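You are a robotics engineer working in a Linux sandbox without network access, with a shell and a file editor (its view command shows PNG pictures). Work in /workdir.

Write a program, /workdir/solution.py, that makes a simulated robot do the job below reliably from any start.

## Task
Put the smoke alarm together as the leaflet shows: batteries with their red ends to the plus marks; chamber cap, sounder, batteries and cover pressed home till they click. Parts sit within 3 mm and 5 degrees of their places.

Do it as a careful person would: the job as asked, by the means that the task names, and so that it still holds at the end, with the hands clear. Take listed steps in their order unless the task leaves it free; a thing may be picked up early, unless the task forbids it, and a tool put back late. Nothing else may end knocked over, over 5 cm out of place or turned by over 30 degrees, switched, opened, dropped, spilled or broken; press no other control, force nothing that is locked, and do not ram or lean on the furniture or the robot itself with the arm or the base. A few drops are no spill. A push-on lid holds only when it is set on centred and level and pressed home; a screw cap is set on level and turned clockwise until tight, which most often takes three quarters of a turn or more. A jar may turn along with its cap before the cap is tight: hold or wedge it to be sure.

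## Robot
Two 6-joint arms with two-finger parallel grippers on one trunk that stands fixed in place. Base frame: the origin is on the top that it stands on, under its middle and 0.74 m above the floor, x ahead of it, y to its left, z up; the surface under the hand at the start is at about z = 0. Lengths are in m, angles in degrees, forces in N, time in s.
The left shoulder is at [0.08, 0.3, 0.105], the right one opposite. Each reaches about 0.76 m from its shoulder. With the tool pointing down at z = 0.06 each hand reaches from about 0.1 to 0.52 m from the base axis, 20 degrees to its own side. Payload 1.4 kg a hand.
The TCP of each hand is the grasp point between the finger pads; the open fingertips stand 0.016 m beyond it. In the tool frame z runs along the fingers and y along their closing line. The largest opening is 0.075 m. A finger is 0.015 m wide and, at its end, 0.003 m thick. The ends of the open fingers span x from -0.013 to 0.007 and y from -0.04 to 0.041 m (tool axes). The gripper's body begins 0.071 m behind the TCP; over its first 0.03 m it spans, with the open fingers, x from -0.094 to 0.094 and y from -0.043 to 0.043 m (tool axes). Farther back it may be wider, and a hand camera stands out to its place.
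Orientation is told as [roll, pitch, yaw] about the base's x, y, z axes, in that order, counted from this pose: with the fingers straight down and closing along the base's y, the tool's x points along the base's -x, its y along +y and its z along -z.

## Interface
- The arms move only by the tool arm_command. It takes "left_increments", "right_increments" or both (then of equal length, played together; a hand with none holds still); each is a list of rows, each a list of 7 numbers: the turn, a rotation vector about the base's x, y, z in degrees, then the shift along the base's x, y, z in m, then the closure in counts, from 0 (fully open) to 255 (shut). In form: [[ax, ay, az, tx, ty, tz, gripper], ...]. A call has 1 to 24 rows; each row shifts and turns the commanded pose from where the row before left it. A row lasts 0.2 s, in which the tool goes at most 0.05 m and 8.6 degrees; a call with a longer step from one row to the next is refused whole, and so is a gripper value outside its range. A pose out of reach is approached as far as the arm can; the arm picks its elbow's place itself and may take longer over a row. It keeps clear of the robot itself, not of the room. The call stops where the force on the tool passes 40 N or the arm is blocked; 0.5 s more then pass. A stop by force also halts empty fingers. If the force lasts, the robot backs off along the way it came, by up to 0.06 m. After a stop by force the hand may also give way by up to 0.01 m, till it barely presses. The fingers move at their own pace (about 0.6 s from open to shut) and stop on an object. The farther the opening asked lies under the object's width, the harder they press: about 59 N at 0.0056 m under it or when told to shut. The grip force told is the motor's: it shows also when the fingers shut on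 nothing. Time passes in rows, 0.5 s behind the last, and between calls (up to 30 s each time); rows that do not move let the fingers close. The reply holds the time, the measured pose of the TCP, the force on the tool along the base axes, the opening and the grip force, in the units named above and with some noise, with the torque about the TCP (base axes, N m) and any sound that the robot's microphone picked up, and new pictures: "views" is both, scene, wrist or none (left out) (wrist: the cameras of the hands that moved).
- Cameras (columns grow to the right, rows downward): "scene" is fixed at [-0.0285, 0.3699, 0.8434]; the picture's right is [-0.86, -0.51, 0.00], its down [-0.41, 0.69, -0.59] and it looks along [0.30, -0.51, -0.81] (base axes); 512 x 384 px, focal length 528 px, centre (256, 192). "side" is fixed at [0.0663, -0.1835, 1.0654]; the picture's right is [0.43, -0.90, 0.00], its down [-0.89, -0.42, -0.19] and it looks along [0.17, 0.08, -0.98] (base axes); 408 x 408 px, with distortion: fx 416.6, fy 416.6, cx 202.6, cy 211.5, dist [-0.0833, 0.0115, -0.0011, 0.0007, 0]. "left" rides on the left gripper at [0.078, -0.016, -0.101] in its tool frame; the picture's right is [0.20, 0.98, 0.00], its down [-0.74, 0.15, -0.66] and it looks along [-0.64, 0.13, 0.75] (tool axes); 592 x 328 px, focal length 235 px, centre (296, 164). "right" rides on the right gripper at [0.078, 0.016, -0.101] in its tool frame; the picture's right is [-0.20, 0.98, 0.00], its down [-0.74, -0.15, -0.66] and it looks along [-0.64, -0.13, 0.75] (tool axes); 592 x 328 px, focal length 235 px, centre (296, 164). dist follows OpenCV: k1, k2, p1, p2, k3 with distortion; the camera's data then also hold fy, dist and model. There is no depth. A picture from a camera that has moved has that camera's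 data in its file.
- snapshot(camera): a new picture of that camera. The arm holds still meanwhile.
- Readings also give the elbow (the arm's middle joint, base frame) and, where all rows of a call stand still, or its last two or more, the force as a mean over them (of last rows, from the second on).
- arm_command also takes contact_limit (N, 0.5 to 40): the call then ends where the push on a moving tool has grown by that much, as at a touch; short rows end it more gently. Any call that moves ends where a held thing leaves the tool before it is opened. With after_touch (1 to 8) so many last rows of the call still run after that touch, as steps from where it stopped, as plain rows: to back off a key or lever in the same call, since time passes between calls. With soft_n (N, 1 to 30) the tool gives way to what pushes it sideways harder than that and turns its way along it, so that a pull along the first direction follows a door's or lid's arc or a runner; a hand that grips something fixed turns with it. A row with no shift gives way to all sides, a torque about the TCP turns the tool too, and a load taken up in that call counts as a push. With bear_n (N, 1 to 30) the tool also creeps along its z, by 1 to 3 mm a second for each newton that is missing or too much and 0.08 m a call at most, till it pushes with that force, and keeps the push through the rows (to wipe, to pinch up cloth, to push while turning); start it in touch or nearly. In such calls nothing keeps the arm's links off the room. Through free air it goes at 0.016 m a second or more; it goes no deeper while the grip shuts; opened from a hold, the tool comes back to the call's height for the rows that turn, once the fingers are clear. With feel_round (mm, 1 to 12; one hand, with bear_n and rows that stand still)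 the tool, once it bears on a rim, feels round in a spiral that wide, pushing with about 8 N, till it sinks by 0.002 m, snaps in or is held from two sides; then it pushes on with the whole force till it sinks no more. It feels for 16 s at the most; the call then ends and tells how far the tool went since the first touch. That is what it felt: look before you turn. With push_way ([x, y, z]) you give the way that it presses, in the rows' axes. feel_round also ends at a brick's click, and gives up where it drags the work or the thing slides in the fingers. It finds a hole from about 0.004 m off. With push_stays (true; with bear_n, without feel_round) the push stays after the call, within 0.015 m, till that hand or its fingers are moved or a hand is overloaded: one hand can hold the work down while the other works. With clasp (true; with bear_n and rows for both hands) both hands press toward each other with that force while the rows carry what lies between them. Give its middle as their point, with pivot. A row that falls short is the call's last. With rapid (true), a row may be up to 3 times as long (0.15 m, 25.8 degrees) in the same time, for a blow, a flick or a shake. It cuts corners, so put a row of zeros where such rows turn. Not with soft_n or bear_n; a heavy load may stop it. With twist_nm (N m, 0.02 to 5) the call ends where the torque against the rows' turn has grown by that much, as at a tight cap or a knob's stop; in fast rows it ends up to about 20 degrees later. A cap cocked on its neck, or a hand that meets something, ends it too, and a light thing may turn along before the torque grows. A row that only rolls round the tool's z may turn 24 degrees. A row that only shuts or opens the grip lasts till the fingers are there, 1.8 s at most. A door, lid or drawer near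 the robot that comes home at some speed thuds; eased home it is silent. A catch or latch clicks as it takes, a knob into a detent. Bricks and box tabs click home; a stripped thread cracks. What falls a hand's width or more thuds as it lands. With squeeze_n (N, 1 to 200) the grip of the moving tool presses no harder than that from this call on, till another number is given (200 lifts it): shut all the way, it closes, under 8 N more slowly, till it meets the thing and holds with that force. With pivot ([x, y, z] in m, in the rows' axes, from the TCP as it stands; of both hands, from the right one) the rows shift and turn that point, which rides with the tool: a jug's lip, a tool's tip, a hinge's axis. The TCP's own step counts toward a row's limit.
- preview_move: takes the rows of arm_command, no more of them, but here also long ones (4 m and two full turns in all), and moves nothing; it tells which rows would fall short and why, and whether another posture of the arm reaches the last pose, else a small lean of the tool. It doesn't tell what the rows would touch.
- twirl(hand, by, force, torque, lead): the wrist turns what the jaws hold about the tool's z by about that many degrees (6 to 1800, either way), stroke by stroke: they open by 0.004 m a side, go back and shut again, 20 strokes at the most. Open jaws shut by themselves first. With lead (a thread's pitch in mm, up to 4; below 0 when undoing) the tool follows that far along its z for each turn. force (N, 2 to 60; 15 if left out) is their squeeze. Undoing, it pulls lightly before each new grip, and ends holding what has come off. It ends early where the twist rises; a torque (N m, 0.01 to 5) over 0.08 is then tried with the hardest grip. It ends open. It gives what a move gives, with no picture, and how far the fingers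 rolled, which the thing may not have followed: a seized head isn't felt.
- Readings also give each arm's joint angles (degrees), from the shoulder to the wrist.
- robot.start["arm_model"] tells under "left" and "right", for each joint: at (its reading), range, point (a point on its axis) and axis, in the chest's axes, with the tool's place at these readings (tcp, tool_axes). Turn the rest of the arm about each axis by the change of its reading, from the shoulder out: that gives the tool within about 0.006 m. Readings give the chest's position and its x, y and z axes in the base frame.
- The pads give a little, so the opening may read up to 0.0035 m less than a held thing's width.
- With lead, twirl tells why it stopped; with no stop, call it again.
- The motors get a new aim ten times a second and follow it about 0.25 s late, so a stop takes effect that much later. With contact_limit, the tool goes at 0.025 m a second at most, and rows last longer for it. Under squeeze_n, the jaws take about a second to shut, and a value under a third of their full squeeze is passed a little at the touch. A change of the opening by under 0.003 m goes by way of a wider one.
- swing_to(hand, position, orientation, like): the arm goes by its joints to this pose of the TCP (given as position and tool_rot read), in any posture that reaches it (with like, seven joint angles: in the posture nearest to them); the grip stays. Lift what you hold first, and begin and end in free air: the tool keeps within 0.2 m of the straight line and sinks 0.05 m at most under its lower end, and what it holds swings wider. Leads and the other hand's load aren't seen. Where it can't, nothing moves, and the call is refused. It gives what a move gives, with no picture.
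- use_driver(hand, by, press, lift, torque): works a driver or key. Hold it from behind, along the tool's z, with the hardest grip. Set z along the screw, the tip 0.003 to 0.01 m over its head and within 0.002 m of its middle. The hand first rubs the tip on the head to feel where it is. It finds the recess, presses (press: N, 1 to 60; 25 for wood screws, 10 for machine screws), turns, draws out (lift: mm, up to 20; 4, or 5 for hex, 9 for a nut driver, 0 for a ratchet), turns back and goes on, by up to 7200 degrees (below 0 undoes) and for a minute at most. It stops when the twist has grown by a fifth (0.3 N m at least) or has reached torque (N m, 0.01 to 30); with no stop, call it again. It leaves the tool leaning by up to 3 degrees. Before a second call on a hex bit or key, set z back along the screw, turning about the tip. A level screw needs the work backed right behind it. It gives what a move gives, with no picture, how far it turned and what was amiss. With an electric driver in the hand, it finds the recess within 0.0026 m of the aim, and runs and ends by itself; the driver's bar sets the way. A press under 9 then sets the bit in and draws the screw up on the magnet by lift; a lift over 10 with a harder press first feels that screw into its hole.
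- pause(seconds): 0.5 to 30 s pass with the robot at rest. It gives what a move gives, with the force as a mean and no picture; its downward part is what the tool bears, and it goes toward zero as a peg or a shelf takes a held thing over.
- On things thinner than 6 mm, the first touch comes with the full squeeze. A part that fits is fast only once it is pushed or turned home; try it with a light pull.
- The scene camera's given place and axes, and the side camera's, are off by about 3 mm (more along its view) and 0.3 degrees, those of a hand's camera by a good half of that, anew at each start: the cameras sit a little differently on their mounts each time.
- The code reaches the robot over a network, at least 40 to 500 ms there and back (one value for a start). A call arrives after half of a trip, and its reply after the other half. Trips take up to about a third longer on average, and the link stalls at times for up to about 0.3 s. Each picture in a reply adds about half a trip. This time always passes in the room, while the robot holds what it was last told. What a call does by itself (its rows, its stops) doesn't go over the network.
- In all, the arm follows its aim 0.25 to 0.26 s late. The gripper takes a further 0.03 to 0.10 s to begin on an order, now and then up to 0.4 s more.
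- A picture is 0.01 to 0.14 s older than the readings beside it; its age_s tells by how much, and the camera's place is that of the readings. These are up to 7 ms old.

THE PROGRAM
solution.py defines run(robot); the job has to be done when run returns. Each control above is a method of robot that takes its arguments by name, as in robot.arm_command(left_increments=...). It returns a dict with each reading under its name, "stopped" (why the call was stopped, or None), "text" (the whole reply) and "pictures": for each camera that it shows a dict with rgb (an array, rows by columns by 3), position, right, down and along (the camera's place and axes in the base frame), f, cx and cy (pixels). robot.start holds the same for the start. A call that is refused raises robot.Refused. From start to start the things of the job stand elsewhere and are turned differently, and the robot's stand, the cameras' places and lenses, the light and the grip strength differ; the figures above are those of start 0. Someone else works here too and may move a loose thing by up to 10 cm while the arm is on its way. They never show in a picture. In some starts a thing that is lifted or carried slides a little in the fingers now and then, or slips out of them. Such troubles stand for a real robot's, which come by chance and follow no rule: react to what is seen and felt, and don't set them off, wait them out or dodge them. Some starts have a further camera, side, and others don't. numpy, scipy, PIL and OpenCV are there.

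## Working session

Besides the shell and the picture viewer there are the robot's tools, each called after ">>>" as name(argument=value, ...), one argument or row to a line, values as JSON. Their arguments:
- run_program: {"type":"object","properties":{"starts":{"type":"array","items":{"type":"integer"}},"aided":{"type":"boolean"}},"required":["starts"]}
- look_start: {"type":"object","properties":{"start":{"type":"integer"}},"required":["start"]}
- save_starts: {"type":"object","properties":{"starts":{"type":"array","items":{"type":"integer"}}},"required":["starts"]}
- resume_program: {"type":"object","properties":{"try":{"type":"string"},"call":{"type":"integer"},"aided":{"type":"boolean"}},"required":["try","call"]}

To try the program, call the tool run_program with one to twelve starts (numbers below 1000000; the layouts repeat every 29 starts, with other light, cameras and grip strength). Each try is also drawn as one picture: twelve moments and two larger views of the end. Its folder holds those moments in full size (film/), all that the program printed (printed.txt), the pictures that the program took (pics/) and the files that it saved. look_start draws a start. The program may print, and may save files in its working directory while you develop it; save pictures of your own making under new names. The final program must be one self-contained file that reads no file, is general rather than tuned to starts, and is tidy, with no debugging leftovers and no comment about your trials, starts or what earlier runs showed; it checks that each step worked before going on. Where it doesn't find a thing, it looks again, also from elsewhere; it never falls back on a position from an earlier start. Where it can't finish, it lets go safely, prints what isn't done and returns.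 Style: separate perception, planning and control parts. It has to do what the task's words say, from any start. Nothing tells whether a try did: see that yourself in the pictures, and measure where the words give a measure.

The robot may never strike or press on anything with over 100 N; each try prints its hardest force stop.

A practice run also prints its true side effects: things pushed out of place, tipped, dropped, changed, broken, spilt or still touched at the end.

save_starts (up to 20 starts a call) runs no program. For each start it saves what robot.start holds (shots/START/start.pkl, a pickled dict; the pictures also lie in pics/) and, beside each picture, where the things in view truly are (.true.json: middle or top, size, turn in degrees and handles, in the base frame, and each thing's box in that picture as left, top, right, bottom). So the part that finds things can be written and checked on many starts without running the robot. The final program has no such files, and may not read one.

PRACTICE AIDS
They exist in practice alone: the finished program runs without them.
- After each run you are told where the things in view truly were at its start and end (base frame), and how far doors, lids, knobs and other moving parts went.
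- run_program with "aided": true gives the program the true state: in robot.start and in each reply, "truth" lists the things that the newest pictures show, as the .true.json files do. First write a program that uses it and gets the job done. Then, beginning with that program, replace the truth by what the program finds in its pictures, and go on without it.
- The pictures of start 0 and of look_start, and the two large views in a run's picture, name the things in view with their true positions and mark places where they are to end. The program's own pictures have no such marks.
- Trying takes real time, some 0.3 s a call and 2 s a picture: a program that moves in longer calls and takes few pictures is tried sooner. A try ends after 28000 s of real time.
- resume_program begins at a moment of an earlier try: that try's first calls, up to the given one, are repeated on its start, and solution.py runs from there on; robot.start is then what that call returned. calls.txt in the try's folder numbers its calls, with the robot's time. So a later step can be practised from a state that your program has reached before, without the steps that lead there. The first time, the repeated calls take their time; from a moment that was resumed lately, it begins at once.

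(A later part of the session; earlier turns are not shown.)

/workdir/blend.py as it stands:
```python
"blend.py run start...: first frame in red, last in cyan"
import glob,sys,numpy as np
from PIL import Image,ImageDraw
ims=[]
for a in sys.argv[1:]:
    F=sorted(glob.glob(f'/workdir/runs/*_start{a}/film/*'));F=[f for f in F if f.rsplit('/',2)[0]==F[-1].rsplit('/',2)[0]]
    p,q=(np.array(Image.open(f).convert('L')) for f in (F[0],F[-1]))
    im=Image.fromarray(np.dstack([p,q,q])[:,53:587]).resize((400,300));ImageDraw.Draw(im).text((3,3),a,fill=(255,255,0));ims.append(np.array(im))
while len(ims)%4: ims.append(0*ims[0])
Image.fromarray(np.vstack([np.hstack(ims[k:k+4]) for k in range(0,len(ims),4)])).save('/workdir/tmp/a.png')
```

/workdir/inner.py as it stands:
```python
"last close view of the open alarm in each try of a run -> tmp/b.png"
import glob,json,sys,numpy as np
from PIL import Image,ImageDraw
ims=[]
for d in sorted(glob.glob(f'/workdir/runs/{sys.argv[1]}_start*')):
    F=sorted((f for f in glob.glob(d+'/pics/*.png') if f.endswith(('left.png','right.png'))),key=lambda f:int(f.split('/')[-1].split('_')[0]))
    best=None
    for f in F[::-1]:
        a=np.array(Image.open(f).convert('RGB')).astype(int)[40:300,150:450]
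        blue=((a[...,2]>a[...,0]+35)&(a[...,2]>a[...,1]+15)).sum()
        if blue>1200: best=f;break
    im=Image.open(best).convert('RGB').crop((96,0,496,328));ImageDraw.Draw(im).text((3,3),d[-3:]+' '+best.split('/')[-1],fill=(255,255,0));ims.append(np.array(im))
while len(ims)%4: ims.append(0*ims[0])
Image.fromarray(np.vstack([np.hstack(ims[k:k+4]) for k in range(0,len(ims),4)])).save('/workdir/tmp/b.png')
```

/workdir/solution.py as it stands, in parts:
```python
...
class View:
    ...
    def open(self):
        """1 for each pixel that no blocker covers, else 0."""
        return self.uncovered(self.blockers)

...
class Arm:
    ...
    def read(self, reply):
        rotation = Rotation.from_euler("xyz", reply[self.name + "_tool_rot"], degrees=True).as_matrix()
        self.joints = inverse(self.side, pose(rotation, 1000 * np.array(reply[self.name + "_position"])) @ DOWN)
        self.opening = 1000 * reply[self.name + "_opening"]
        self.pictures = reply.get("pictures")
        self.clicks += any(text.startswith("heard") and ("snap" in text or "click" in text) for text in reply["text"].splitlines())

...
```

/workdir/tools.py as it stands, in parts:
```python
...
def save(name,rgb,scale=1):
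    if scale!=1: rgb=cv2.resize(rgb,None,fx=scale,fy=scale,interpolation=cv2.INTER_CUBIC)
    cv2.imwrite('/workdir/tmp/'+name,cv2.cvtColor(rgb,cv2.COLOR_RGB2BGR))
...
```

View /workdir/tmp/b.png

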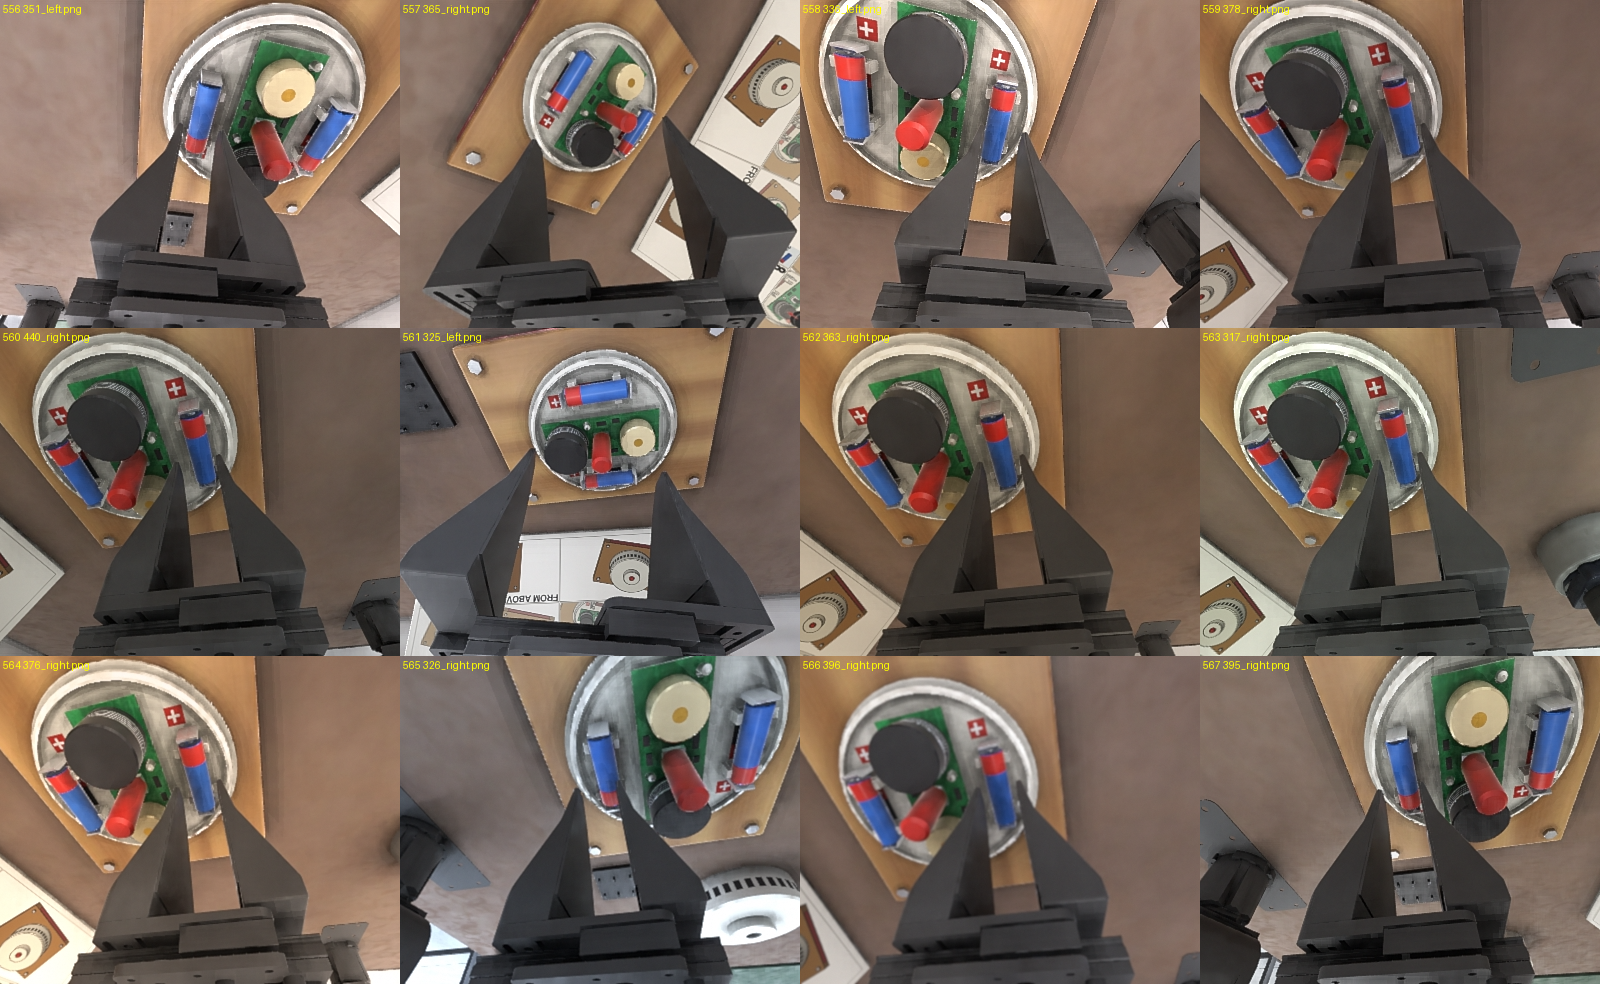

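View /workdir/tmp/a.png

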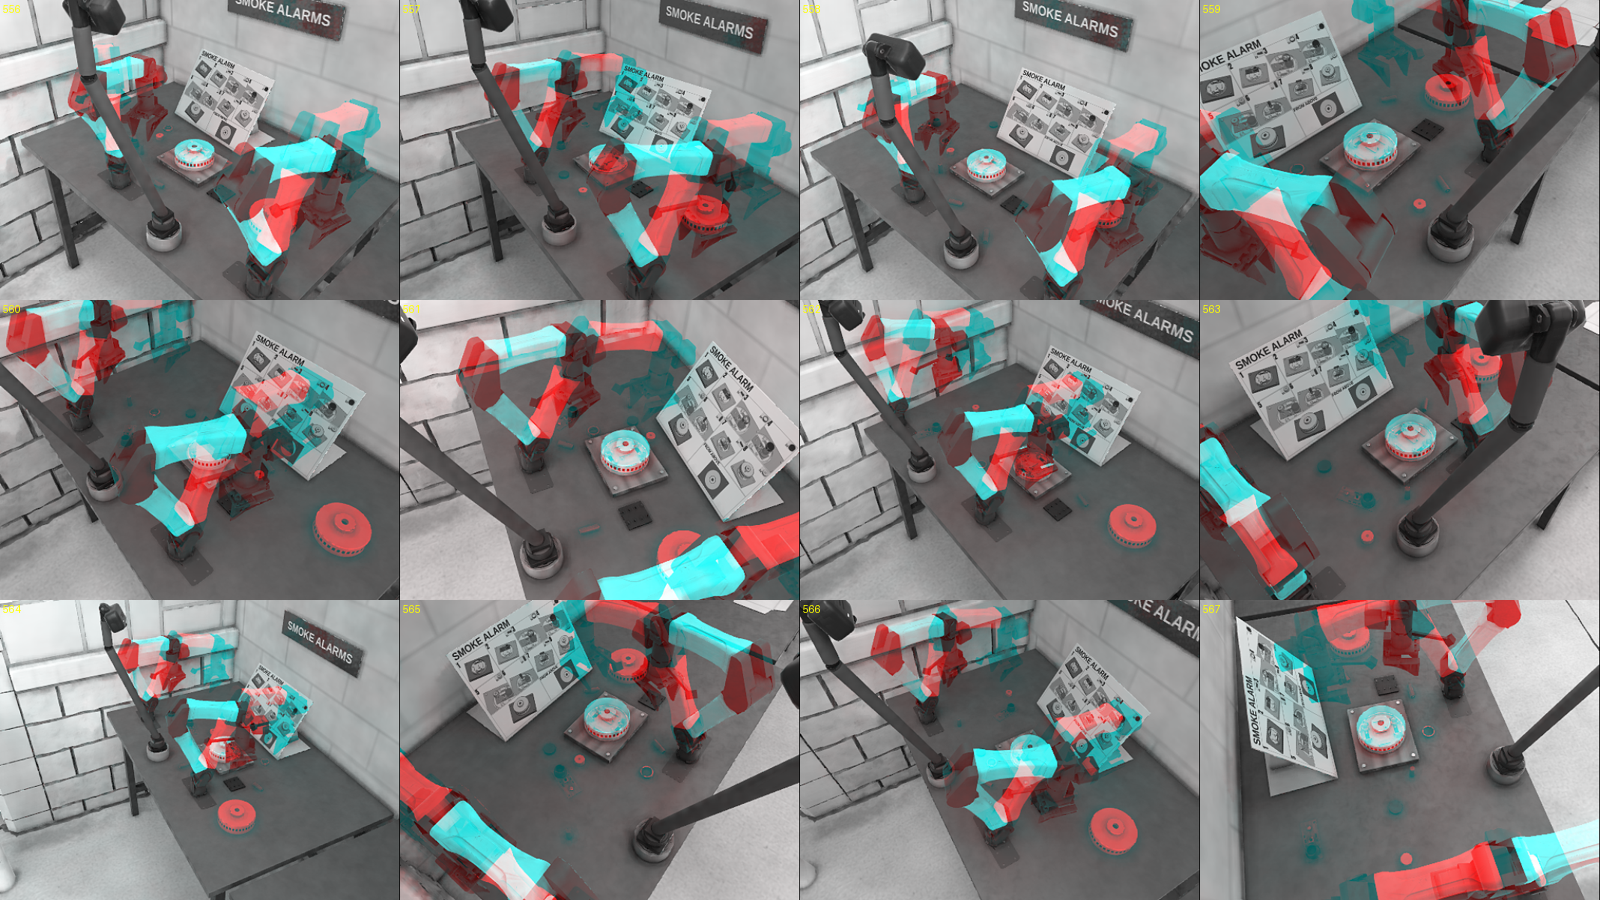

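>>> run_program(
  starts=[568,569,570,571,572,573,574,575,576],
)

```text
start 568: the program ran to its end; ended at 709 s after 404 calls; force stops 0; side effects: none; picture: runs/093_start568/film.png
truly, at the start (base frame, m): circuit board middle [0.239, 0.163, 0.013], turned 124.0 degrees; insect screen middle [0.444, -0.072, 0.005], turned 49.0 degrees; red test plunger middle [0.392, -0.004, 0.022], turned -136.0 degrees; chamber cap middle [0.379, 0.238, 0.006], turned -56.0 degrees; sounder middle [0.308, -0.013, 0.008], turned -71.0 degrees; blue battery middle [0.133, -0.308, 0.007], turned 94.0 degrees; blue battery middle [0.162, -0.134, 0.007], turned 124.0 degrees; alarm cover middle [0.531, -0.474, 0.027], turned -123.0 degrees; battery rest middle [0.265, -0.375, 0.006], turned -90.0 degrees; leaflet middle [0.604, -0.141, 0.133], turned -86.0 degrees
truly, at the end (base frame, m): circuit board middle [0.319, -0.191, 0.043], turned -91.0 degrees; insect screen middle [0.32, -0.222, 0.042], turned 33.0 degrees; red test plunger middle [0.319, -0.191, 0.058], turned -105.0 degrees; chamber cap middle [0.319, -0.223, 0.053], turned -177.0 degrees; sounder middle [0.32, -0.159, 0.04], turned -101.0 degrees; blue battery middle [0.276, -0.19, 0.037], turned -91.0 degrees; blue battery middle [0.364, -0.19, 0.037], turned -90.0 degrees; alarm cover middle [0.32, -0.19, 0.049], turned -153.0 degrees; battery rest middle [0.265, -0.375, 0.006], turned -90.0 degrees
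The smoke alarm is assembled.

start 569: the program ran to its end; ended at 681 s after 384 calls; force stops 0; side effects: none; picture: runs/093_start569/film.png
truly, at the start (base frame, m): circuit board middle [0.241, 0.243, 0.013], turned 26.0 degrees; insect screen middle [0.162, -0.148, 0.005], turned 81.0 degrees; red test plunger middle [0.334, 0.175, 0.022], turned 151.0 degrees; chamber cap middle [0.4, 0.097, 0.006], turned 179.0 degrees; sounder middle [0.09, -0.008, 0.008], turned 122.0 degrees; blue battery middle [0.166, -0.035, 0.007], turned -118.0 degrees; blue battery middle [0.135, -0.229, 0.007], turned -145.0 degrees; alarm cover middle [0.271, -0.44, 0.027], turned 14.0 degrees; battery rest middle [0.265, -0.275, 0.006], turned -90.0 degrees; leaflet middle [0.624, -0.071, 0.133], turned -88.0 degrees
truly, at the end (base frame, m): circuit board middle [0.32, -0.091, 0.043], turned -90.0 degrees; insect screen middle [0.321, -0.123, 0.042], turned 95.0 degrees; red test plunger middle [0.32, -0.091, 0.058], turned 91.0 degrees; chamber cap middle [0.32, -0.123, 0.053], turned 165.0 degrees; sounder middle [0.32, -0.059, 0.04], turned -162.0 degrees; blue battery middle [0.364, -0.09, 0.037], turned -91.0 degrees; blue battery middle [0.276, -0.09, 0.037], turned -90.0 degrees; alarm cover middle [0.32, -0.09, 0.049], turned 104.0 degrees; battery rest middle [0.265, -0.275, 0.006], turned -90.0 degrees
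The smoke alarm is assembled.

start 570: the program ran to its end; ended at 569 s after 386 calls; force stops 0; side effects: none; picture: runs/093_start570/film.png
truly, at the start (base frame, m): circuit board middle [0.146, 0.194, 0.013], turned -146.0 degrees; insect screen middle [0.45, -0.123, 0.005], turned 99.0 degrees; red test plunger middle [0.178, -0.179, 0.022], turned 37.0 degrees; chamber cap middle [0.45, -0.004, 0.006], turned 114.0 degrees; sounder middle [0.287, 0.046, 0.008], turned -14.0 degrees; blue battery middle [0.45, -0.194, 0.007], turned -27.0 degrees; blue battery middle [0.331, -0.407, 0.007], turned -179.0 degrees; alarm cover middle [0.198, -0.528, 0.027], turned 115.0 degrees; battery rest middle [0.265, -0.325, 0.006], turned -90.0 degrees; leaflet middle [0.595, -0.207, 0.133], turned -88.0 degrees
truly, at the end (base frame, m): circuit board middle [0.32, -0.14, 0.043], turned -90.0 degrees; insect screen middle [0.321, -0.171, 0.042], turned 24.0 degrees; red test plunger middle [0.32, -0.14, 0.058], turned 67.0 degrees; sounder middle [0.32, -0.108, 0.04], turned -29.0 degrees; blue battery middle [0.364, -0.14, 0.037], turned -90.0 degrees; blue battery middle [0.276, -0.14, 0.037], turned -91.0 degrees; alarm cover middle [0.32, -0.14, 0.049], turned -124.0 degrees; battery rest middle [0.265, -0.325, 0.006], turned -90.0 degrees; leaflet middle [0.595, -0.207, 0.133], turned -88.0 degrees
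The smoke alarm is assembled.

start 571: the program ran to its end; ended at 510 s after 346 calls; force stops 0; side effects: none; picture: runs/093_start571/film.png
truly, at the start (base frame, m): circuit board middle [0.184, 0.497, 0.013], turned -13.0 degrees; insect screen middle [0.38, 0.492, 0.005], turned 24.0 degrees; red test plunger middle [0.263, 0.356, 0.022], turned -156.0 degrees; chamber cap middle [0.176, 0.22, 0.006], turned 33.0 degrees; sounder middle [0.286, 0.545, 0.008], turned -167.0 degrees; blue battery middle [0.372, -0.036, 0.011], turned -115.0 degrees; blue battery middle [0.149, 0.024, 0.007], turned 140.0 degrees; alarm cover middle [0.224, -0.164, 0.027], turned 102.0 degrees; leaflet middle [0.551, 0.267, 0.133], turned -87.0 degrees; battery rest middle [0.371, 0.019, 0.006], turned -114.0 degrees; white pizza box lid flap middle [0.21, -0.682, 0.002], turned to 0.0 degrees (shut 90.0, open 0.0)
truly, at the end (base frame, m): circuit board middle [0.32, 0.21, 0.043], turned -90.0 degrees; insect screen middle [0.32, 0.178, 0.042], turned -67.0 degrees; red test plunger middle [0.32, 0.21, 0.058], turned 102.0 degrees; chamber cap middle [0.32, 0.178, 0.053], turned 55.0 degrees; sounder middle [0.32, 0.242, 0.04], turned 178.0 degrees; blue battery middle [0.364, 0.21, 0.037], turned -90.0 degrees; blue battery middle [0.276, 0.21, 0.037], turned -90.0 degrees; alarm cover middle [0.32, 0.21, 0.049], turned 118.0 degrees; leaflet middle [0.551, 0.267, 0.133], turned -87.0 degrees; white pizza box lid flap middle [0.21, -0.682, 0.002], turned to 0.0 degrees (shut 90.0, open 0.0); battery rest middle [0.371, 0.019, 0.006], turned -114.0 degrees
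truly, parts that move: white pizza box lid flap turns from 90 (shut) to 0 (open) degrees: 0 at the start, 0 to 0 on the way, 0 at the end
Setback: the chamber cap is not where it was.
The smoke alarm is assembled.

start 572: the program ran to its end; ended at 615 s after 403 calls; force stops 0; side effects: none; picture: runs/093_start572/film.png
truly, at the start (base frame, m): circuit board middle [0.146, 0.169, 0.013], turned 123.0 degrees; insect screen middle [0.322, 0.193, 0.005], turned -92.0 degrees; red test plunger middle [0.443, -0.143, 0.022], turned -121.0 degrees; chamber cap middle [0.438, 0.217, 0.006], turned 59.0 degrees; sounder middle [0.328, 0.095, 0.008], turned -26.0 degrees; blue battery middle [0.106, -0.046, 0.007], turned -110.0 degrees; blue battery middle [0.209, -0.385, 0.007], turned -41.0 degrees; alarm cover middle [0.443, -0.474, 0.027], turned 36.0 degrees; battery rest middle [0.265, -0.275, 0.006], turned -90.0 degrees; leaflet middle [0.608, -0.108, 0.133], turned -85.0 degrees
truly, at the end (base frame, m): circuit board middle [0.319, -0.09, 0.043], turned -90.0 degrees; insect screen middle [0.319, -0.122, 0.042], turned 73.0 degrees; red test plunger middle [0.319, -0.09, 0.058], turned -106.0 degrees; chamber cap middle [0.319, -0.122, 0.053], turned -30.0 degrees; sounder middle [0.32, -0.058, 0.04], turned -147.0 degrees; blue battery middle [0.364, -0.09, 0.037], turned -90.0 degrees; blue battery middle [0.276, -0.09, 0.037], turned -90.0 degrees; alarm cover middle [0.32, -0.09, 0.049], turned 21.0 degrees; battery rest middle [0.265, -0.275, 0.006], turned -90.0 degrees
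The smoke alarm is assembled.

start 573: the program ran to its end; ended at 463 s after 330 calls; force stops 0; side effects: none; picture: runs/093_start573/film.png
truly, at the start (base frame, m): circuit board middle [0.372, 0.02, 0.013], turned -47.0 degrees; insect screen middle [0.123, -0.125, 0.005], turned -135.0 degrees; red test plunger middle [0.468, -0.251, 0.022], turned 135.0 degrees; chamber cap middle [0.435, -0.095, 0.006], turned 68.0 degrees; sounder middle [0.363, 0.171, 0.008], turned 173.0 degrees; blue battery middle [0.213, -0.026, 0.007], turned -165.0 degrees; blue battery middle [0.19, -0.418, 0.007], turned -105.0 degrees; alarm cover middle [0.348, -0.537, 0.027], turned 20.0 degrees; battery rest middle [0.265, -0.375, 0.006], turned -90.0 degrees; leaflet middle [0.621, -0.069, 0.133], turned -89.0 degrees
truly, at the end (base frame, m): circuit board middle [0.319, -0.189, 0.043], turned -90.0 degrees; red test plunger middle [0.32, -0.189, 0.058], turned 166.0 degrees; chamber cap middle [0.319, -0.221, 0.053], turned 52.0 degrees; sounder middle [0.319, -0.157, 0.04], turned -69.0 degrees; blue battery middle [0.276, -0.19, 0.037], turned -90.0 degrees; alarm cover middle [0.32, -0.19, 0.049], turned 125.0 degrees; battery rest middle [0.265, -0.375, 0.006], turned -90.0 degrees
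The smoke alarm is assembled.

start 574: the program ran to its end; ended at 413 s after 288 calls; force stops 0; side effects: none; picture: runs/093_start574/film.png
truly, at the start (base frame, m): circuit board middle [0.064, -0.152, 0.013], turned -73.0 degrees; insect screen middle [0.464, 0.055, 0.005], turned 71.0 degrees; red test plunger middle [0.1, 0.056, 0.022], turned 21.0 degrees; chamber cap middle [0.314, -0.085, 0.006], turned 51.0 degrees; sounder middle [0.301, 0.055, 0.008], turned -112.0 degrees; blue battery middle [0.182, -0.091, 0.007], turned -170.0 degrees; blue battery middle [0.141, -0.52, 0.007], turned -115.0 degrees; alarm cover middle [0.298, -0.62, 0.027], turned -118.0 degrees; leaflet middle [0.585, -0.225, 0.133], turned -82.0 degrees; battery rest middle [0.265, -0.425, 0.006], turned -90.0 degrees
truly, at the end (base frame, m): circuit board middle [0.32, -0.241, 0.043], turned -90.0 degrees; insect screen middle [0.321, -0.273, 0.042], turned -34.0 degrees; red test plunger middle [0.32, -0.24, 0.058], turned 4.0 degrees; chamber cap middle [0.32, -0.273, 0.053], turned 21.0 degrees; sounder middle [0.32, -0.209, 0.04], turned -143.0 degrees; blue battery middle [0.364, -0.24, 0.037], turned -90.0 degrees; blue battery middle [0.276, -0.24, 0.037], turned -90.0 degrees; alarm cover middle [0.32, -0.24, 0.049], turned 1.0 degrees; battery rest middle [0.265, -0.425, 0.006], turned -90.0 degrees; leaflet middle [0.585, -0.225, 0.133], turned -82.0 degrees
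The smoke alarm is assembled.

start 575: the program ran to its end; ended at 586 s after 406 calls; force stops 0; side effects: none; picture: runs/093_start575/film.png
truly, at the start (base frame, m): circuit board middle [0.227, 0.155, 0.013], turned -34.0 degrees; insect screen middle [0.398, 0.091, 0.005], turned 43.0 degrees; red test plunger middle [0.331, 0.16, 0.022], turned 16.0 degrees; chamber cap middle [0.418, 0.275, 0.006], turned -41.0 degrees; sounder middle [0.444, -0.017, 0.008], turned -58.0 degrees; blue battery middle [0.405, -0.239, 0.007], turned -23.0 degrees; blue battery middle [0.438, -0.163, 0.007], turned 38.0 degrees; alarm cover middle [0.19, -0.514, 0.027], turned -9.0 degrees; battery rest middle [0.265, -0.275, 0.006], turned -90.0 degrees; leaflet middle [0.598, -0.074, 0.133], turned -84.0 degrees
truly, at the end (base frame, m): circuit board middle [0.32, -0.091, 0.043], turned -90.0 degrees; insect screen middle [0.321, -0.123, 0.042], turned 165.0 degrees; red test plunger middle [0.32, -0.091, 0.058], turned 166.0 degrees; chamber cap middle [0.32, -0.123, 0.053], turned -11.0 degrees; sounder middle [0.32, -0.059, 0.04], turned 61.0 degrees; blue battery middle [0.364, -0.09, 0.037], turned -91.0 degrees; blue battery middle [0.276, -0.09, 0.037], turned -91.0 degrees; alarm cover middle [0.32, -0.09, 0.049], turned 112.0 degrees; battery rest middle [0.265, -0.275, 0.006], turned -90.0 degrees
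Setback: the chamber cap is not where it was.
Setback: the plunger lies otherwise than thought.
Setback: the battery lies otherwise than thought.
The smoke alarm is assembled.

start 576: the program ran to its end; ended at 583 s after 385 calls; force stops 0; side effects: none; picture: runs/093_start576/film.png
truly, at the start (base frame, m): circuit board middle [0.181, 0.184, 0.013], turned -10.0 degrees; insect screen middle [0.09, -0.034, 0.005], turned -92.0 degrees; red test plunger middle [0.105, -0.111, 0.022], turned 139.0 degrees; chamber cap middle [0.153, -0.17, 0.006], turned 112.0 degrees; sounder middle [0.305, -0.008, 0.008], turned -19.0 degrees; blue battery middle [0.356, -0.494, 0.007], turned 14.0 degrees; blue battery middle [0.421, -0.475, 0.007], turned -60.0 degrees; alarm cover middle [0.266, -0.632, 0.027], turned -90.0 degrees; battery rest middle [0.265, -0.425, 0.006], turned -90.0 degrees; leaflet middle [0.623, -0.183, 0.133], turned -88.0 degrees
truly, at the end (base frame, m): circuit board middle [0.32, -0.241, 0.043], turned -90.0 degrees; insect screen middle [0.32, -0.273, 0.042], turned -107.0 degrees; red test plunger middle [0.32, -0.241, 0.058], turned 140.0 degrees; chamber cap middle [0.32, -0.273, 0.053], turned 97.0 degrees; sounder middle [0.32, -0.209, 0.04], turned -34.0 degrees; blue battery middle [0.276, -0.24, 0.037], turned -90.0 degrees; alarm cover middle [0.32, -0.24, 0.049], turned 31.0 degrees; battery rest middle [0.265, -0.425, 0.006], turned -90.0 degrees
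Setback: the circuit board is not where it was.
Setback: there is no room for the hand at the circuit board.
The smoke alarm is assembled.
```

>>> run_program(
  starts=[577,578,579,580,581,582,583,584],
)

```text
start 577: the program ran to its end; ended at 584 s after 374 calls; force stops 0; side effects: none; picture: runs/094_start577/film.png
truly, at the start (base frame, m): circuit board middle [0.189, 0.417, 0.013], turned 86.0 degrees; insect screen middle [0.317, 0.401, 0.005], turned 105.0 degrees; red test plunger middle [0.409, 0.572, 0.022], turned -89.0 degrees; chamber cap middle [0.192, 0.587, 0.006], turned -168.0 degrees; sounder middle [0.251, 0.463, 0.008], turned -40.0 degrees; blue battery middle [0.371, -0.231, 0.007], turned -173.0 degrees; blue battery middle [0.068, 0.084, 0.007], turned -36.0 degrees; alarm cover middle [0.427, -0.065, 0.027], turned -4.0 degrees; battery rest middle [0.265, 0.025, 0.006], turned -90.0 degrees; white pizza box lid flap middle [0.21, -0.682, 0.002], turned to 0.0 degrees (shut 90.0, open 0.0)
truly, at the end (base frame, m): circuit board middle [0.319, 0.21, 0.043], turned -90.0 degrees; red test plunger middle [0.32, 0.21, 0.058], turned 90.0 degrees; chamber cap middle [0.319, 0.178, 0.053], turned 87.0 degrees; sounder middle [0.32, 0.242, 0.04], turned -55.0 degrees; blue battery middle [0.276, 0.21, 0.037], turned -90.0 degrees; blue battery middle [0.364, 0.21, 0.037], turned -89.0 degrees; alarm cover middle [0.32, 0.21, 0.049], turned -123.0 degrees; battery rest middle [0.265, 0.025, 0.006], turned -90.0 degrees; white pizza box lid flap middle [0.21, -0.682, 0.002], turned to 0.0 degrees (shut 90.0, open 0.0)
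truly, parts that move: white pizza box lid flap turns from 90 (shut) to 0 (open) degrees: 0 at the start, 0 to 0 on the way, 0 at the end
Setback: the cover is not where it was.
Setback: the cover seems to be out of reach.
The smoke alarm is assembled.

start 578: the program ran to its end; ended at 525 s after 376 calls; force stops 0; side effects: none; picture: runs/094_start578/film.png
truly, at the start (base frame, m): circuit board middle [0.131, 0.013, 0.013], turned 37.0 degrees; insect screen middle [0.124, 0.155, 0.005], turned 37.0 degrees; red test plunger middle [0.483, -0.114, 0.022], turned 115.0 degrees; chamber cap middle [0.393, 0.068, 0.006], turned -75.0 degrees; sounder middle [0.344, 0.005, 0.008], turned 21.0 degrees; blue battery middle [0.453, -0.271, 0.007], turned 96.0 degrees; blue battery middle [0.161, -0.226, 0.007], turned 51.0 degrees; alarm cover middle [0.417, -0.421, 0.027], turned -91.0 degrees; battery rest middle [0.265, -0.375, 0.006], turned -90.0 degrees; leaflet middle [0.621, -0.228, 0.133], turned -93.0 degrees
truly, at the end (base frame, m): circuit board middle [0.32, -0.191, 0.043], turned -90.0 degrees; insect screen middle [0.32, -0.223, 0.042], turned -9.0 degrees; red test plunger middle [0.319, -0.191, 0.058], turned 99.0 degrees; chamber cap middle [0.32, -0.223, 0.053], turned 0.0 degrees; sounder middle [0.32, -0.159, 0.04], turned 6.0 degrees; blue battery middle [0.364, -0.19, 0.037], turned -90.0 degrees; blue battery middle [0.276, -0.19, 0.037], turned -90.0 degrees; alarm cover middle [0.32, -0.19, 0.049], turned -15.0 degrees; battery rest middle [0.265, -0.375, 0.006], turned -90.0 degrees; leaflet middle [0.621, -0.228, 0.133], turned -93.0 degrees
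Setback: there is no free way for the right arm.
The smoke alarm is assembled.

start 579: the program ran to its end; ended at 554 s after 345 calls; force stops 0; side effects: none; picture: runs/094_start579/film.png
truly, at the start (base frame, m): circuit board middle [0.196, -0.042, 0.013], turned 16.0 degrees; insect screen middle [0.138, -0.236, 0.005], turned -102.0 degrees; red test plunger middle [0.362, -0.018, 0.022], turned 175.0 degrees; chamber cap middle [0.255, 0.137, 0.006], turned 111.0 degrees; sounder middle [0.435, 0.211, 0.008], turned -53.0 degrees; blue battery middle [0.145, -0.387, 0.007], turned -102.0 degrees; blue battery middle [0.448, -0.386, 0.007], turned -101.0 degrees; alarm cover middle [0.243, -0.559, 0.027], turned 81.0 degrees; leaflet middle [0.588, -0.266, 0.133], turned -91.0 degrees; battery rest middle [0.265, -0.375, 0.006], turned -90.0 degrees
truly, at the end (base frame, m): circuit board middle [0.321, -0.191, 0.043], turned -90.0 degrees; insect screen middle [0.321, -0.222, 0.042], turned -42.0 degrees; red test plunger middle [0.32, -0.191, 0.058], turned -155.0 degrees; chamber cap middle [0.321, -0.223, 0.053], turned 141.0 degrees; sounder middle [0.321, -0.159, 0.04], turned -159.0 degrees; blue battery middle [0.276, -0.19, 0.037], turned -90.0 degrees; blue battery middle [0.364, -0.19, 0.037], turned -90.0 degrees; alarm cover middle [0.32, -0.19, 0.049], turned -158.0 degrees; battery rest middle [0.265, -0.375, 0.006], turned -90.0 degrees; leaflet middle [0.588, -0.266, 0.133], turned -91.0 degrees
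The smoke alarm is assembled.

start 580: the program ran to its end; ended at 564 s after 345 calls; force stops 0; side effects: none; picture: runs/094_start580/film.png
truly, at the start (base frame, m): circuit board middle [0.252, -0.23, 0.013], turned 44.0 degrees; insect screen middle [0.095, -0.014, 0.005], turned 168.0 degrees; red test plunger middle [0.225, 0.164, 0.022], turned -65.0 degrees; chamber cap middle [0.202, 0.113, 0.006], turned 44.0 degrees; sounder middle [0.397, 0.027, 0.008], turned -58.0 degrees; blue battery middle [0.286, -0.334, 0.007], turned 104.0 degrees; blue battery middle [0.531, -0.083, 0.007], turned 51.0 degrees; alarm cover middle [0.594, -0.237, 0.027], turned 132.0 degrees; battery rest middle [0.382, -0.219, 0.006], turned -45.0 degrees; leaflet middle [0.529, 0.136, 0.133], turned -46.0 degrees
truly, at the end (base frame, m): circuit board middle [0.29, -0.05, 0.043], turned -46.0 degrees; insect screen middle [0.313, -0.074, 0.042], turned -163.0 degrees; red test plunger middle [0.29, -0.05, 0.058], turned -65.0 degrees; chamber cap middle [0.312, -0.073, 0.053], turned 119.0 degrees; sounder middle [0.268, -0.027, 0.04], turned 32.0 degrees; blue battery middle [0.259, -0.081, 0.037], turned -45.0 degrees; blue battery middle [0.321, -0.018, 0.037], turned -45.0 degrees; alarm cover middle [0.29, -0.049, 0.049], turned -124.0 degrees; battery rest middle [0.382, -0.219, 0.006], turned -45.0 degrees; leaflet middle [0.529, 0.136, 0.133], turned -46.0 degrees
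Setback: the circuit board lies otherwise than thought.
The smoke alarm is assembled.

start 581: the program ran to its end; ended at 668 s after 380 calls; force stops 0; side effects: none; picture: runs/094_start581/film.png
truly, at the start (base frame, m): circuit board middle [0.107, 0.13, 0.013], turned -162.0 degrees; insect screen middle [0.387, 0.087, 0.005], turned 6.0 degrees; red test plunger middle [0.335, 0.31, 0.022], turned -160.0 degrees; chamber cap middle [0.291, 0.112, 0.006], turned -147.0 degrees; sounder middle [0.081, -0.018, 0.008], turned 119.0 degrees; blue battery middle [0.438, -0.081, 0.007], turned -172.0 degrees; blue battery middle [0.135, -0.186, 0.007], turned 51.0 degrees; alarm cover middle [0.494, -0.33, 0.027], turned -163.0 degrees; battery rest middle [0.265, -0.275, 0.006], turned -90.0 degrees; leaflet middle [0.617, -0.011, 0.133], turned -90.0 degrees
truly, at the end (base frame, m): circuit board middle [0.32, -0.091, 0.043], turned -90.0 degrees; insect screen middle [0.32, -0.123, 0.042], turned -86.0 degrees; red test plunger middle [0.32, -0.091, 0.058], turned 142.0 degrees; chamber cap middle [0.32, -0.123, 0.053], turned -87.0 degrees; sounder middle [0.32, -0.059, 0.04], turned -166.0 degrees; blue battery middle [0.364, -0.09, 0.037], turned -90.0 degrees; blue battery middle [0.276, -0.09, 0.037], turned -91.0 degrees; alarm cover middle [0.32, -0.09, 0.049], turned -133.0 degrees; battery rest middle [0.265, -0.275, 0.006], turned -90.0 degrees
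The smoke alarm is assembled.

start 582: the program ran to its end; ended at 711 s after 459 calls; force stops 0; side effects: none; picture: runs/094_start582/film.png
truly, at the start (base frame, m): circuit board middle [0.188, 0.152, 0.013], turned -26.0 degrees; insect screen middle [0.375, 0.058, 0.005], turned -43.0 degrees; red test plunger middle [0.276, 0.25, 0.022], turned -104.0 degrees; chamber cap middle [0.374, 0.156, 0.006], turned 153.0 degrees; sounder middle [0.121, 0.054, 0.008], turned -96.0 degrees; blue battery middle [0.35, -0.262, 0.007], turned 56.0 degrees; blue battery middle [0.126, -0.054, 0.007], turned 177.0 degrees; alarm cover middle [0.362, -0.42, 0.027], turned 162.0 degrees; battery rest middle [0.265, -0.275, 0.006], turned -90.0 degrees; leaflet middle [0.56, -0.079, 0.133], turned -92.0 degrees
truly, at the end (base frame, m): circuit board middle [0.32, -0.09, 0.043], turned -89.0 degrees; insect screen middle [0.32, -0.121, 0.042], turned -104.0 degrees; red test plunger middle [0.32, -0.09, 0.058], turned -164.0 degrees; chamber cap middle [0.32, -0.122, 0.053], turned 64.0 degrees; sounder middle [0.32, -0.058, 0.04], turned -142.0 degrees; blue battery middle [0.276, -0.09, 0.037], turned -90.0 degrees; alarm cover middle [0.32, -0.09, 0.049], turned 129.0 degrees; battery rest middle [0.265, -0.275, 0.006], turned -90.0 degrees
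Setback: the cover slipped out of the fingers.
Setback: the cover slipped out of the fingers.
The smoke alarm is assembled.

start 583: the program ran to its end; ended at 498 s after 316 calls; force stops 0; side effects: none; picture: runs/094_start583/film.png
truly, at the start (base frame, m): circuit board middle [0.294, 0.001, 0.013], turned -66.0 degrees; insect screen middle [0.184, -0.26, 0.005], turned -83.0 degrees; red test plunger middle [0.177, 0.164, 0.022], turned -141.0 degrees; chamber cap middle [0.44, 0.053, 0.006], turned -121.0 degrees; sounder middle [0.452, -0.339, 0.008], turned 1.0 degrees; blue battery middle [0.428, -0.398, 0.007], turned 68.0 degrees; blue battery middle [0.332, -0.425, 0.011], turned 127.0 degrees; alarm cover middle [0.427, -0.658, 0.027], turned -21.0 degrees; battery rest middle [0.317, -0.478, 0.006], turned -78.0 degrees; leaflet middle [0.603, -0.144, 0.133], turned -87.0 degrees
truly, at the end (base frame, m): circuit board middle [0.32, -0.241, 0.043], turned -90.0 degrees; insect screen middle [0.32, -0.273, 0.042], turned -8.0 degrees; red test plunger middle [0.32, -0.241, 0.058], turned -8.0 degrees; chamber cap middle [0.32, -0.273, 0.053], turned 90.0 degrees; sounder middle [0.32, -0.209, 0.04], turned 91.0 degrees; blue battery middle [0.364, -0.24, 0.037], turned -90.0 degrees; blue battery middle [0.276, -0.24, 0.037], turned -90.0 degrees; alarm cover middle [0.32, -0.24, 0.049], turned -37.0 degrees; battery rest middle [0.317, -0.478, 0.006], turned -77.0 degrees
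Setback: the circuit board is not where it was.
The smoke alarm is assembled.

start 584: the program ran to its end; ended at 501 s after 314 calls; force stops 0; side effects: none; picture: runs/094_start584/film.png
truly, at the start (base frame, m): circuit board middle [0.48, 0.015, 0.013], turned 166.0 degrees; insect screen middle [0.144, -0.084, 0.005], turned -27.0 degrees; red test plunger middle [0.457, -0.073, 0.022], turned 55.0 degrees; chamber cap middle [0.343, 0.083, 0.006], turned -125.0 degrees; sounder middle [0.328, 0.151, 0.008], turned -165.0 degrees; blue battery middle [0.282, -0.044, 0.007], turned 102.0 degrees; blue battery middle [0.126, -0.156, 0.007], turned 21.0 degrees; alarm cover middle [0.379, -0.525, 0.027], turned -91.0 degrees; battery rest middle [0.265, -0.375, 0.006], turned -90.0 degrees; leaflet middle [0.618, -0.268, 0.133], turned -90.0 degrees
truly, at the end (base frame, m): circuit board middle [0.32, -0.191, 0.043], turned -90.0 degrees; insect screen middle [0.321, -0.222, 0.042], turned -27.0 degrees; red test plunger middle [0.32, -0.191, 0.058], turned 98.0 degrees; chamber cap middle [0.32, -0.223, 0.053], turned 85.0 degrees; sounder middle [0.32, -0.159, 0.04], turned 164.0 degrees; blue battery middle [0.364, -0.19, 0.037], turned -90.0 degrees; blue battery middle [0.276, -0.19, 0.037], turned -90.0 degrees; alarm cover middle [0.32, -0.19, 0.049], turned 102.0 degrees; battery rest middle [0.265, -0.375, 0.006], turned -90.0 degrees; leaflet middle [0.618, -0.268, 0.133], turned -90.0 degrees
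The smoke alarm is assembled.
```

```bash
cd /workdir && python3 inner.py '09[34]' && python3 blend.py $(seq 568 584) && python3 -c "
from PIL import Image
for n in 'ab':
    im=Image.open(f'tmp/{n}.png');im.resize((im.width*4//5,im.height*4//5),Image.LANCZOS).save(f'tmp/{n}.png')"; for d in runs/09[234]_*; do cmp -s solution.py $d/solution.py || echo differs $d; done; echo checked; grep -n -E "#" solution.py | grep -i -E "start [0-9]|trial|earlier run|debug|todo" ; grep -n "print(" solution.py
```

```text
checked
2164:                print("Setback: %s." % trouble)
2183:            print("Stopped: %s." % setback)
2194:        print("The smoke alarm is assembled.")
2197:        print("Stopped: %s. Not fitted: %s." % (setback, ", ".join(left)))
```

View /workdir/tmp/b.png

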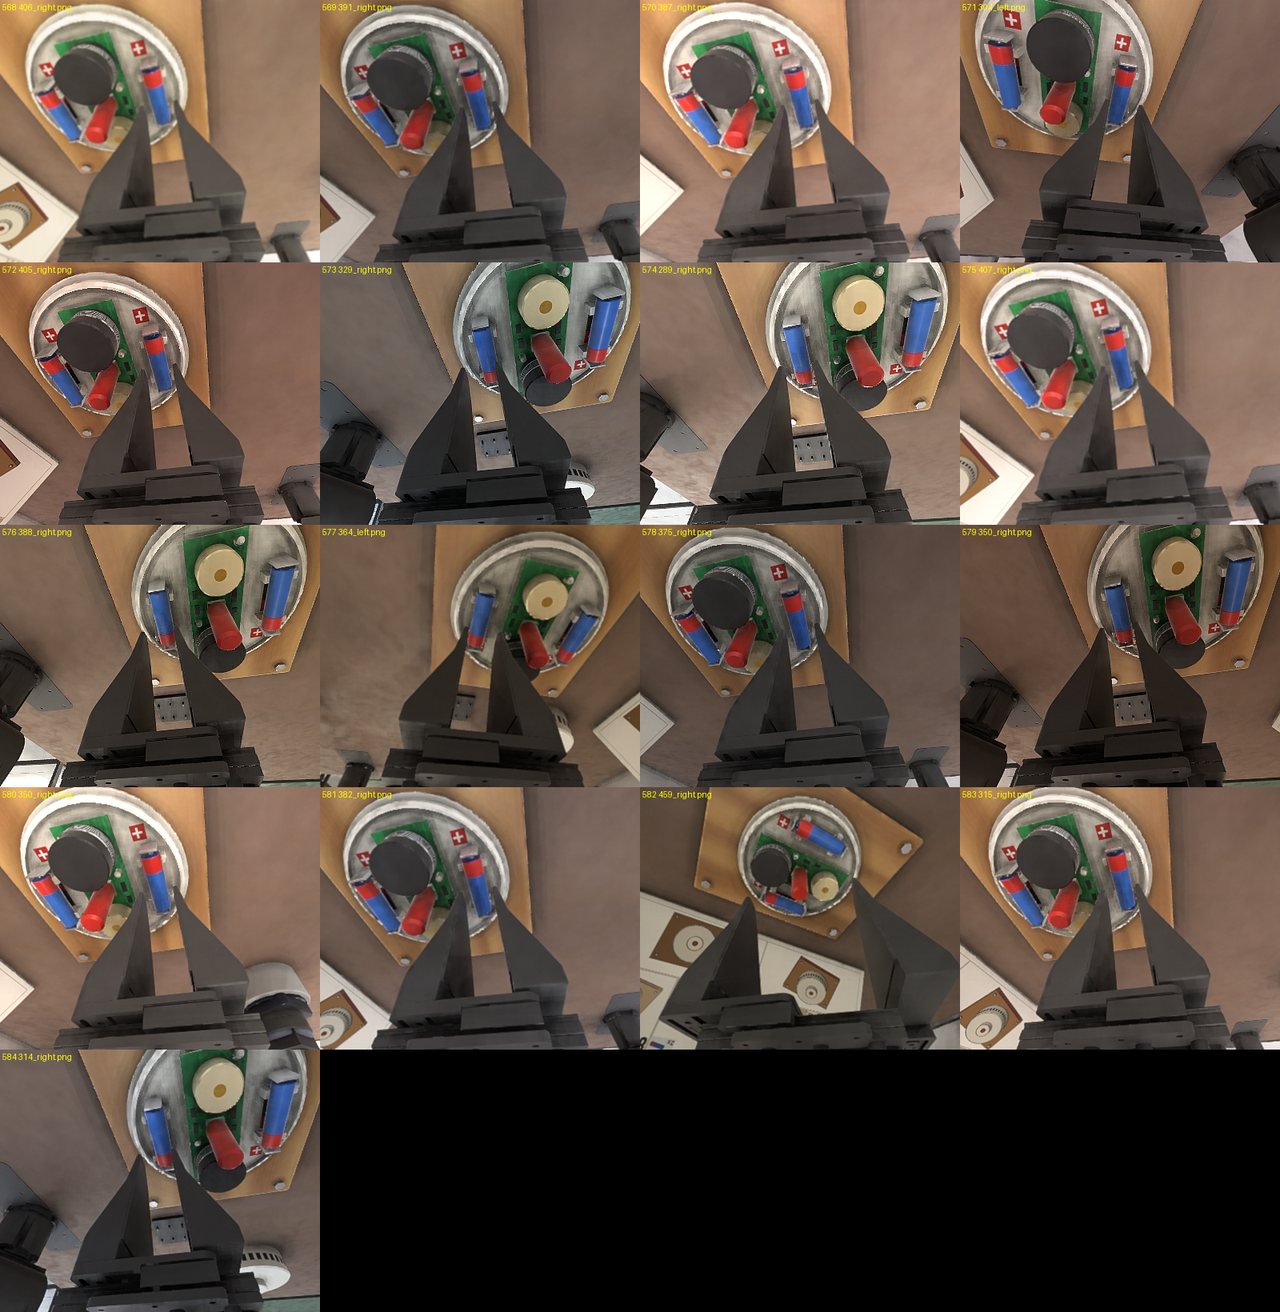

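View /workdir/tmp/a.png

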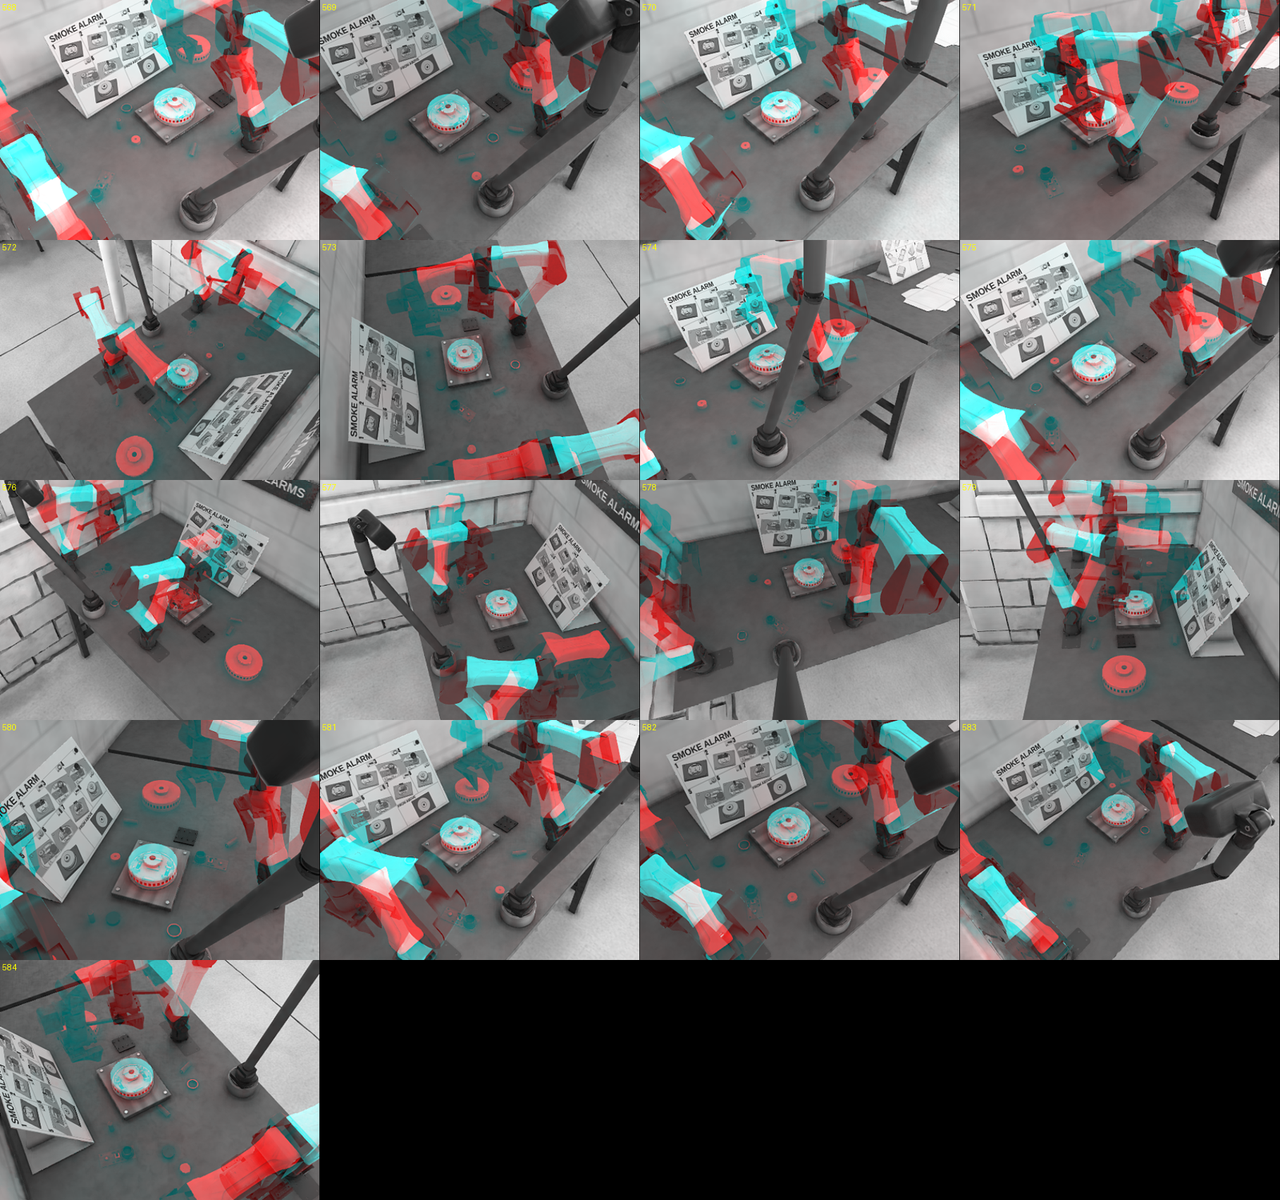

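```bash
cd /workdir && cmp solution.py tmp/built_v11.py && echo identical && python -c "import ast;ast.parse(open('solution.py').read());print('parses')" && wc -l solution.py && grep -nE "open\(|truth|imread|imwrite|pickle|np\.load|np\.save" solution.py | head
```

```text
identical
parses
2199 solution.py
710:    def open(self):
```

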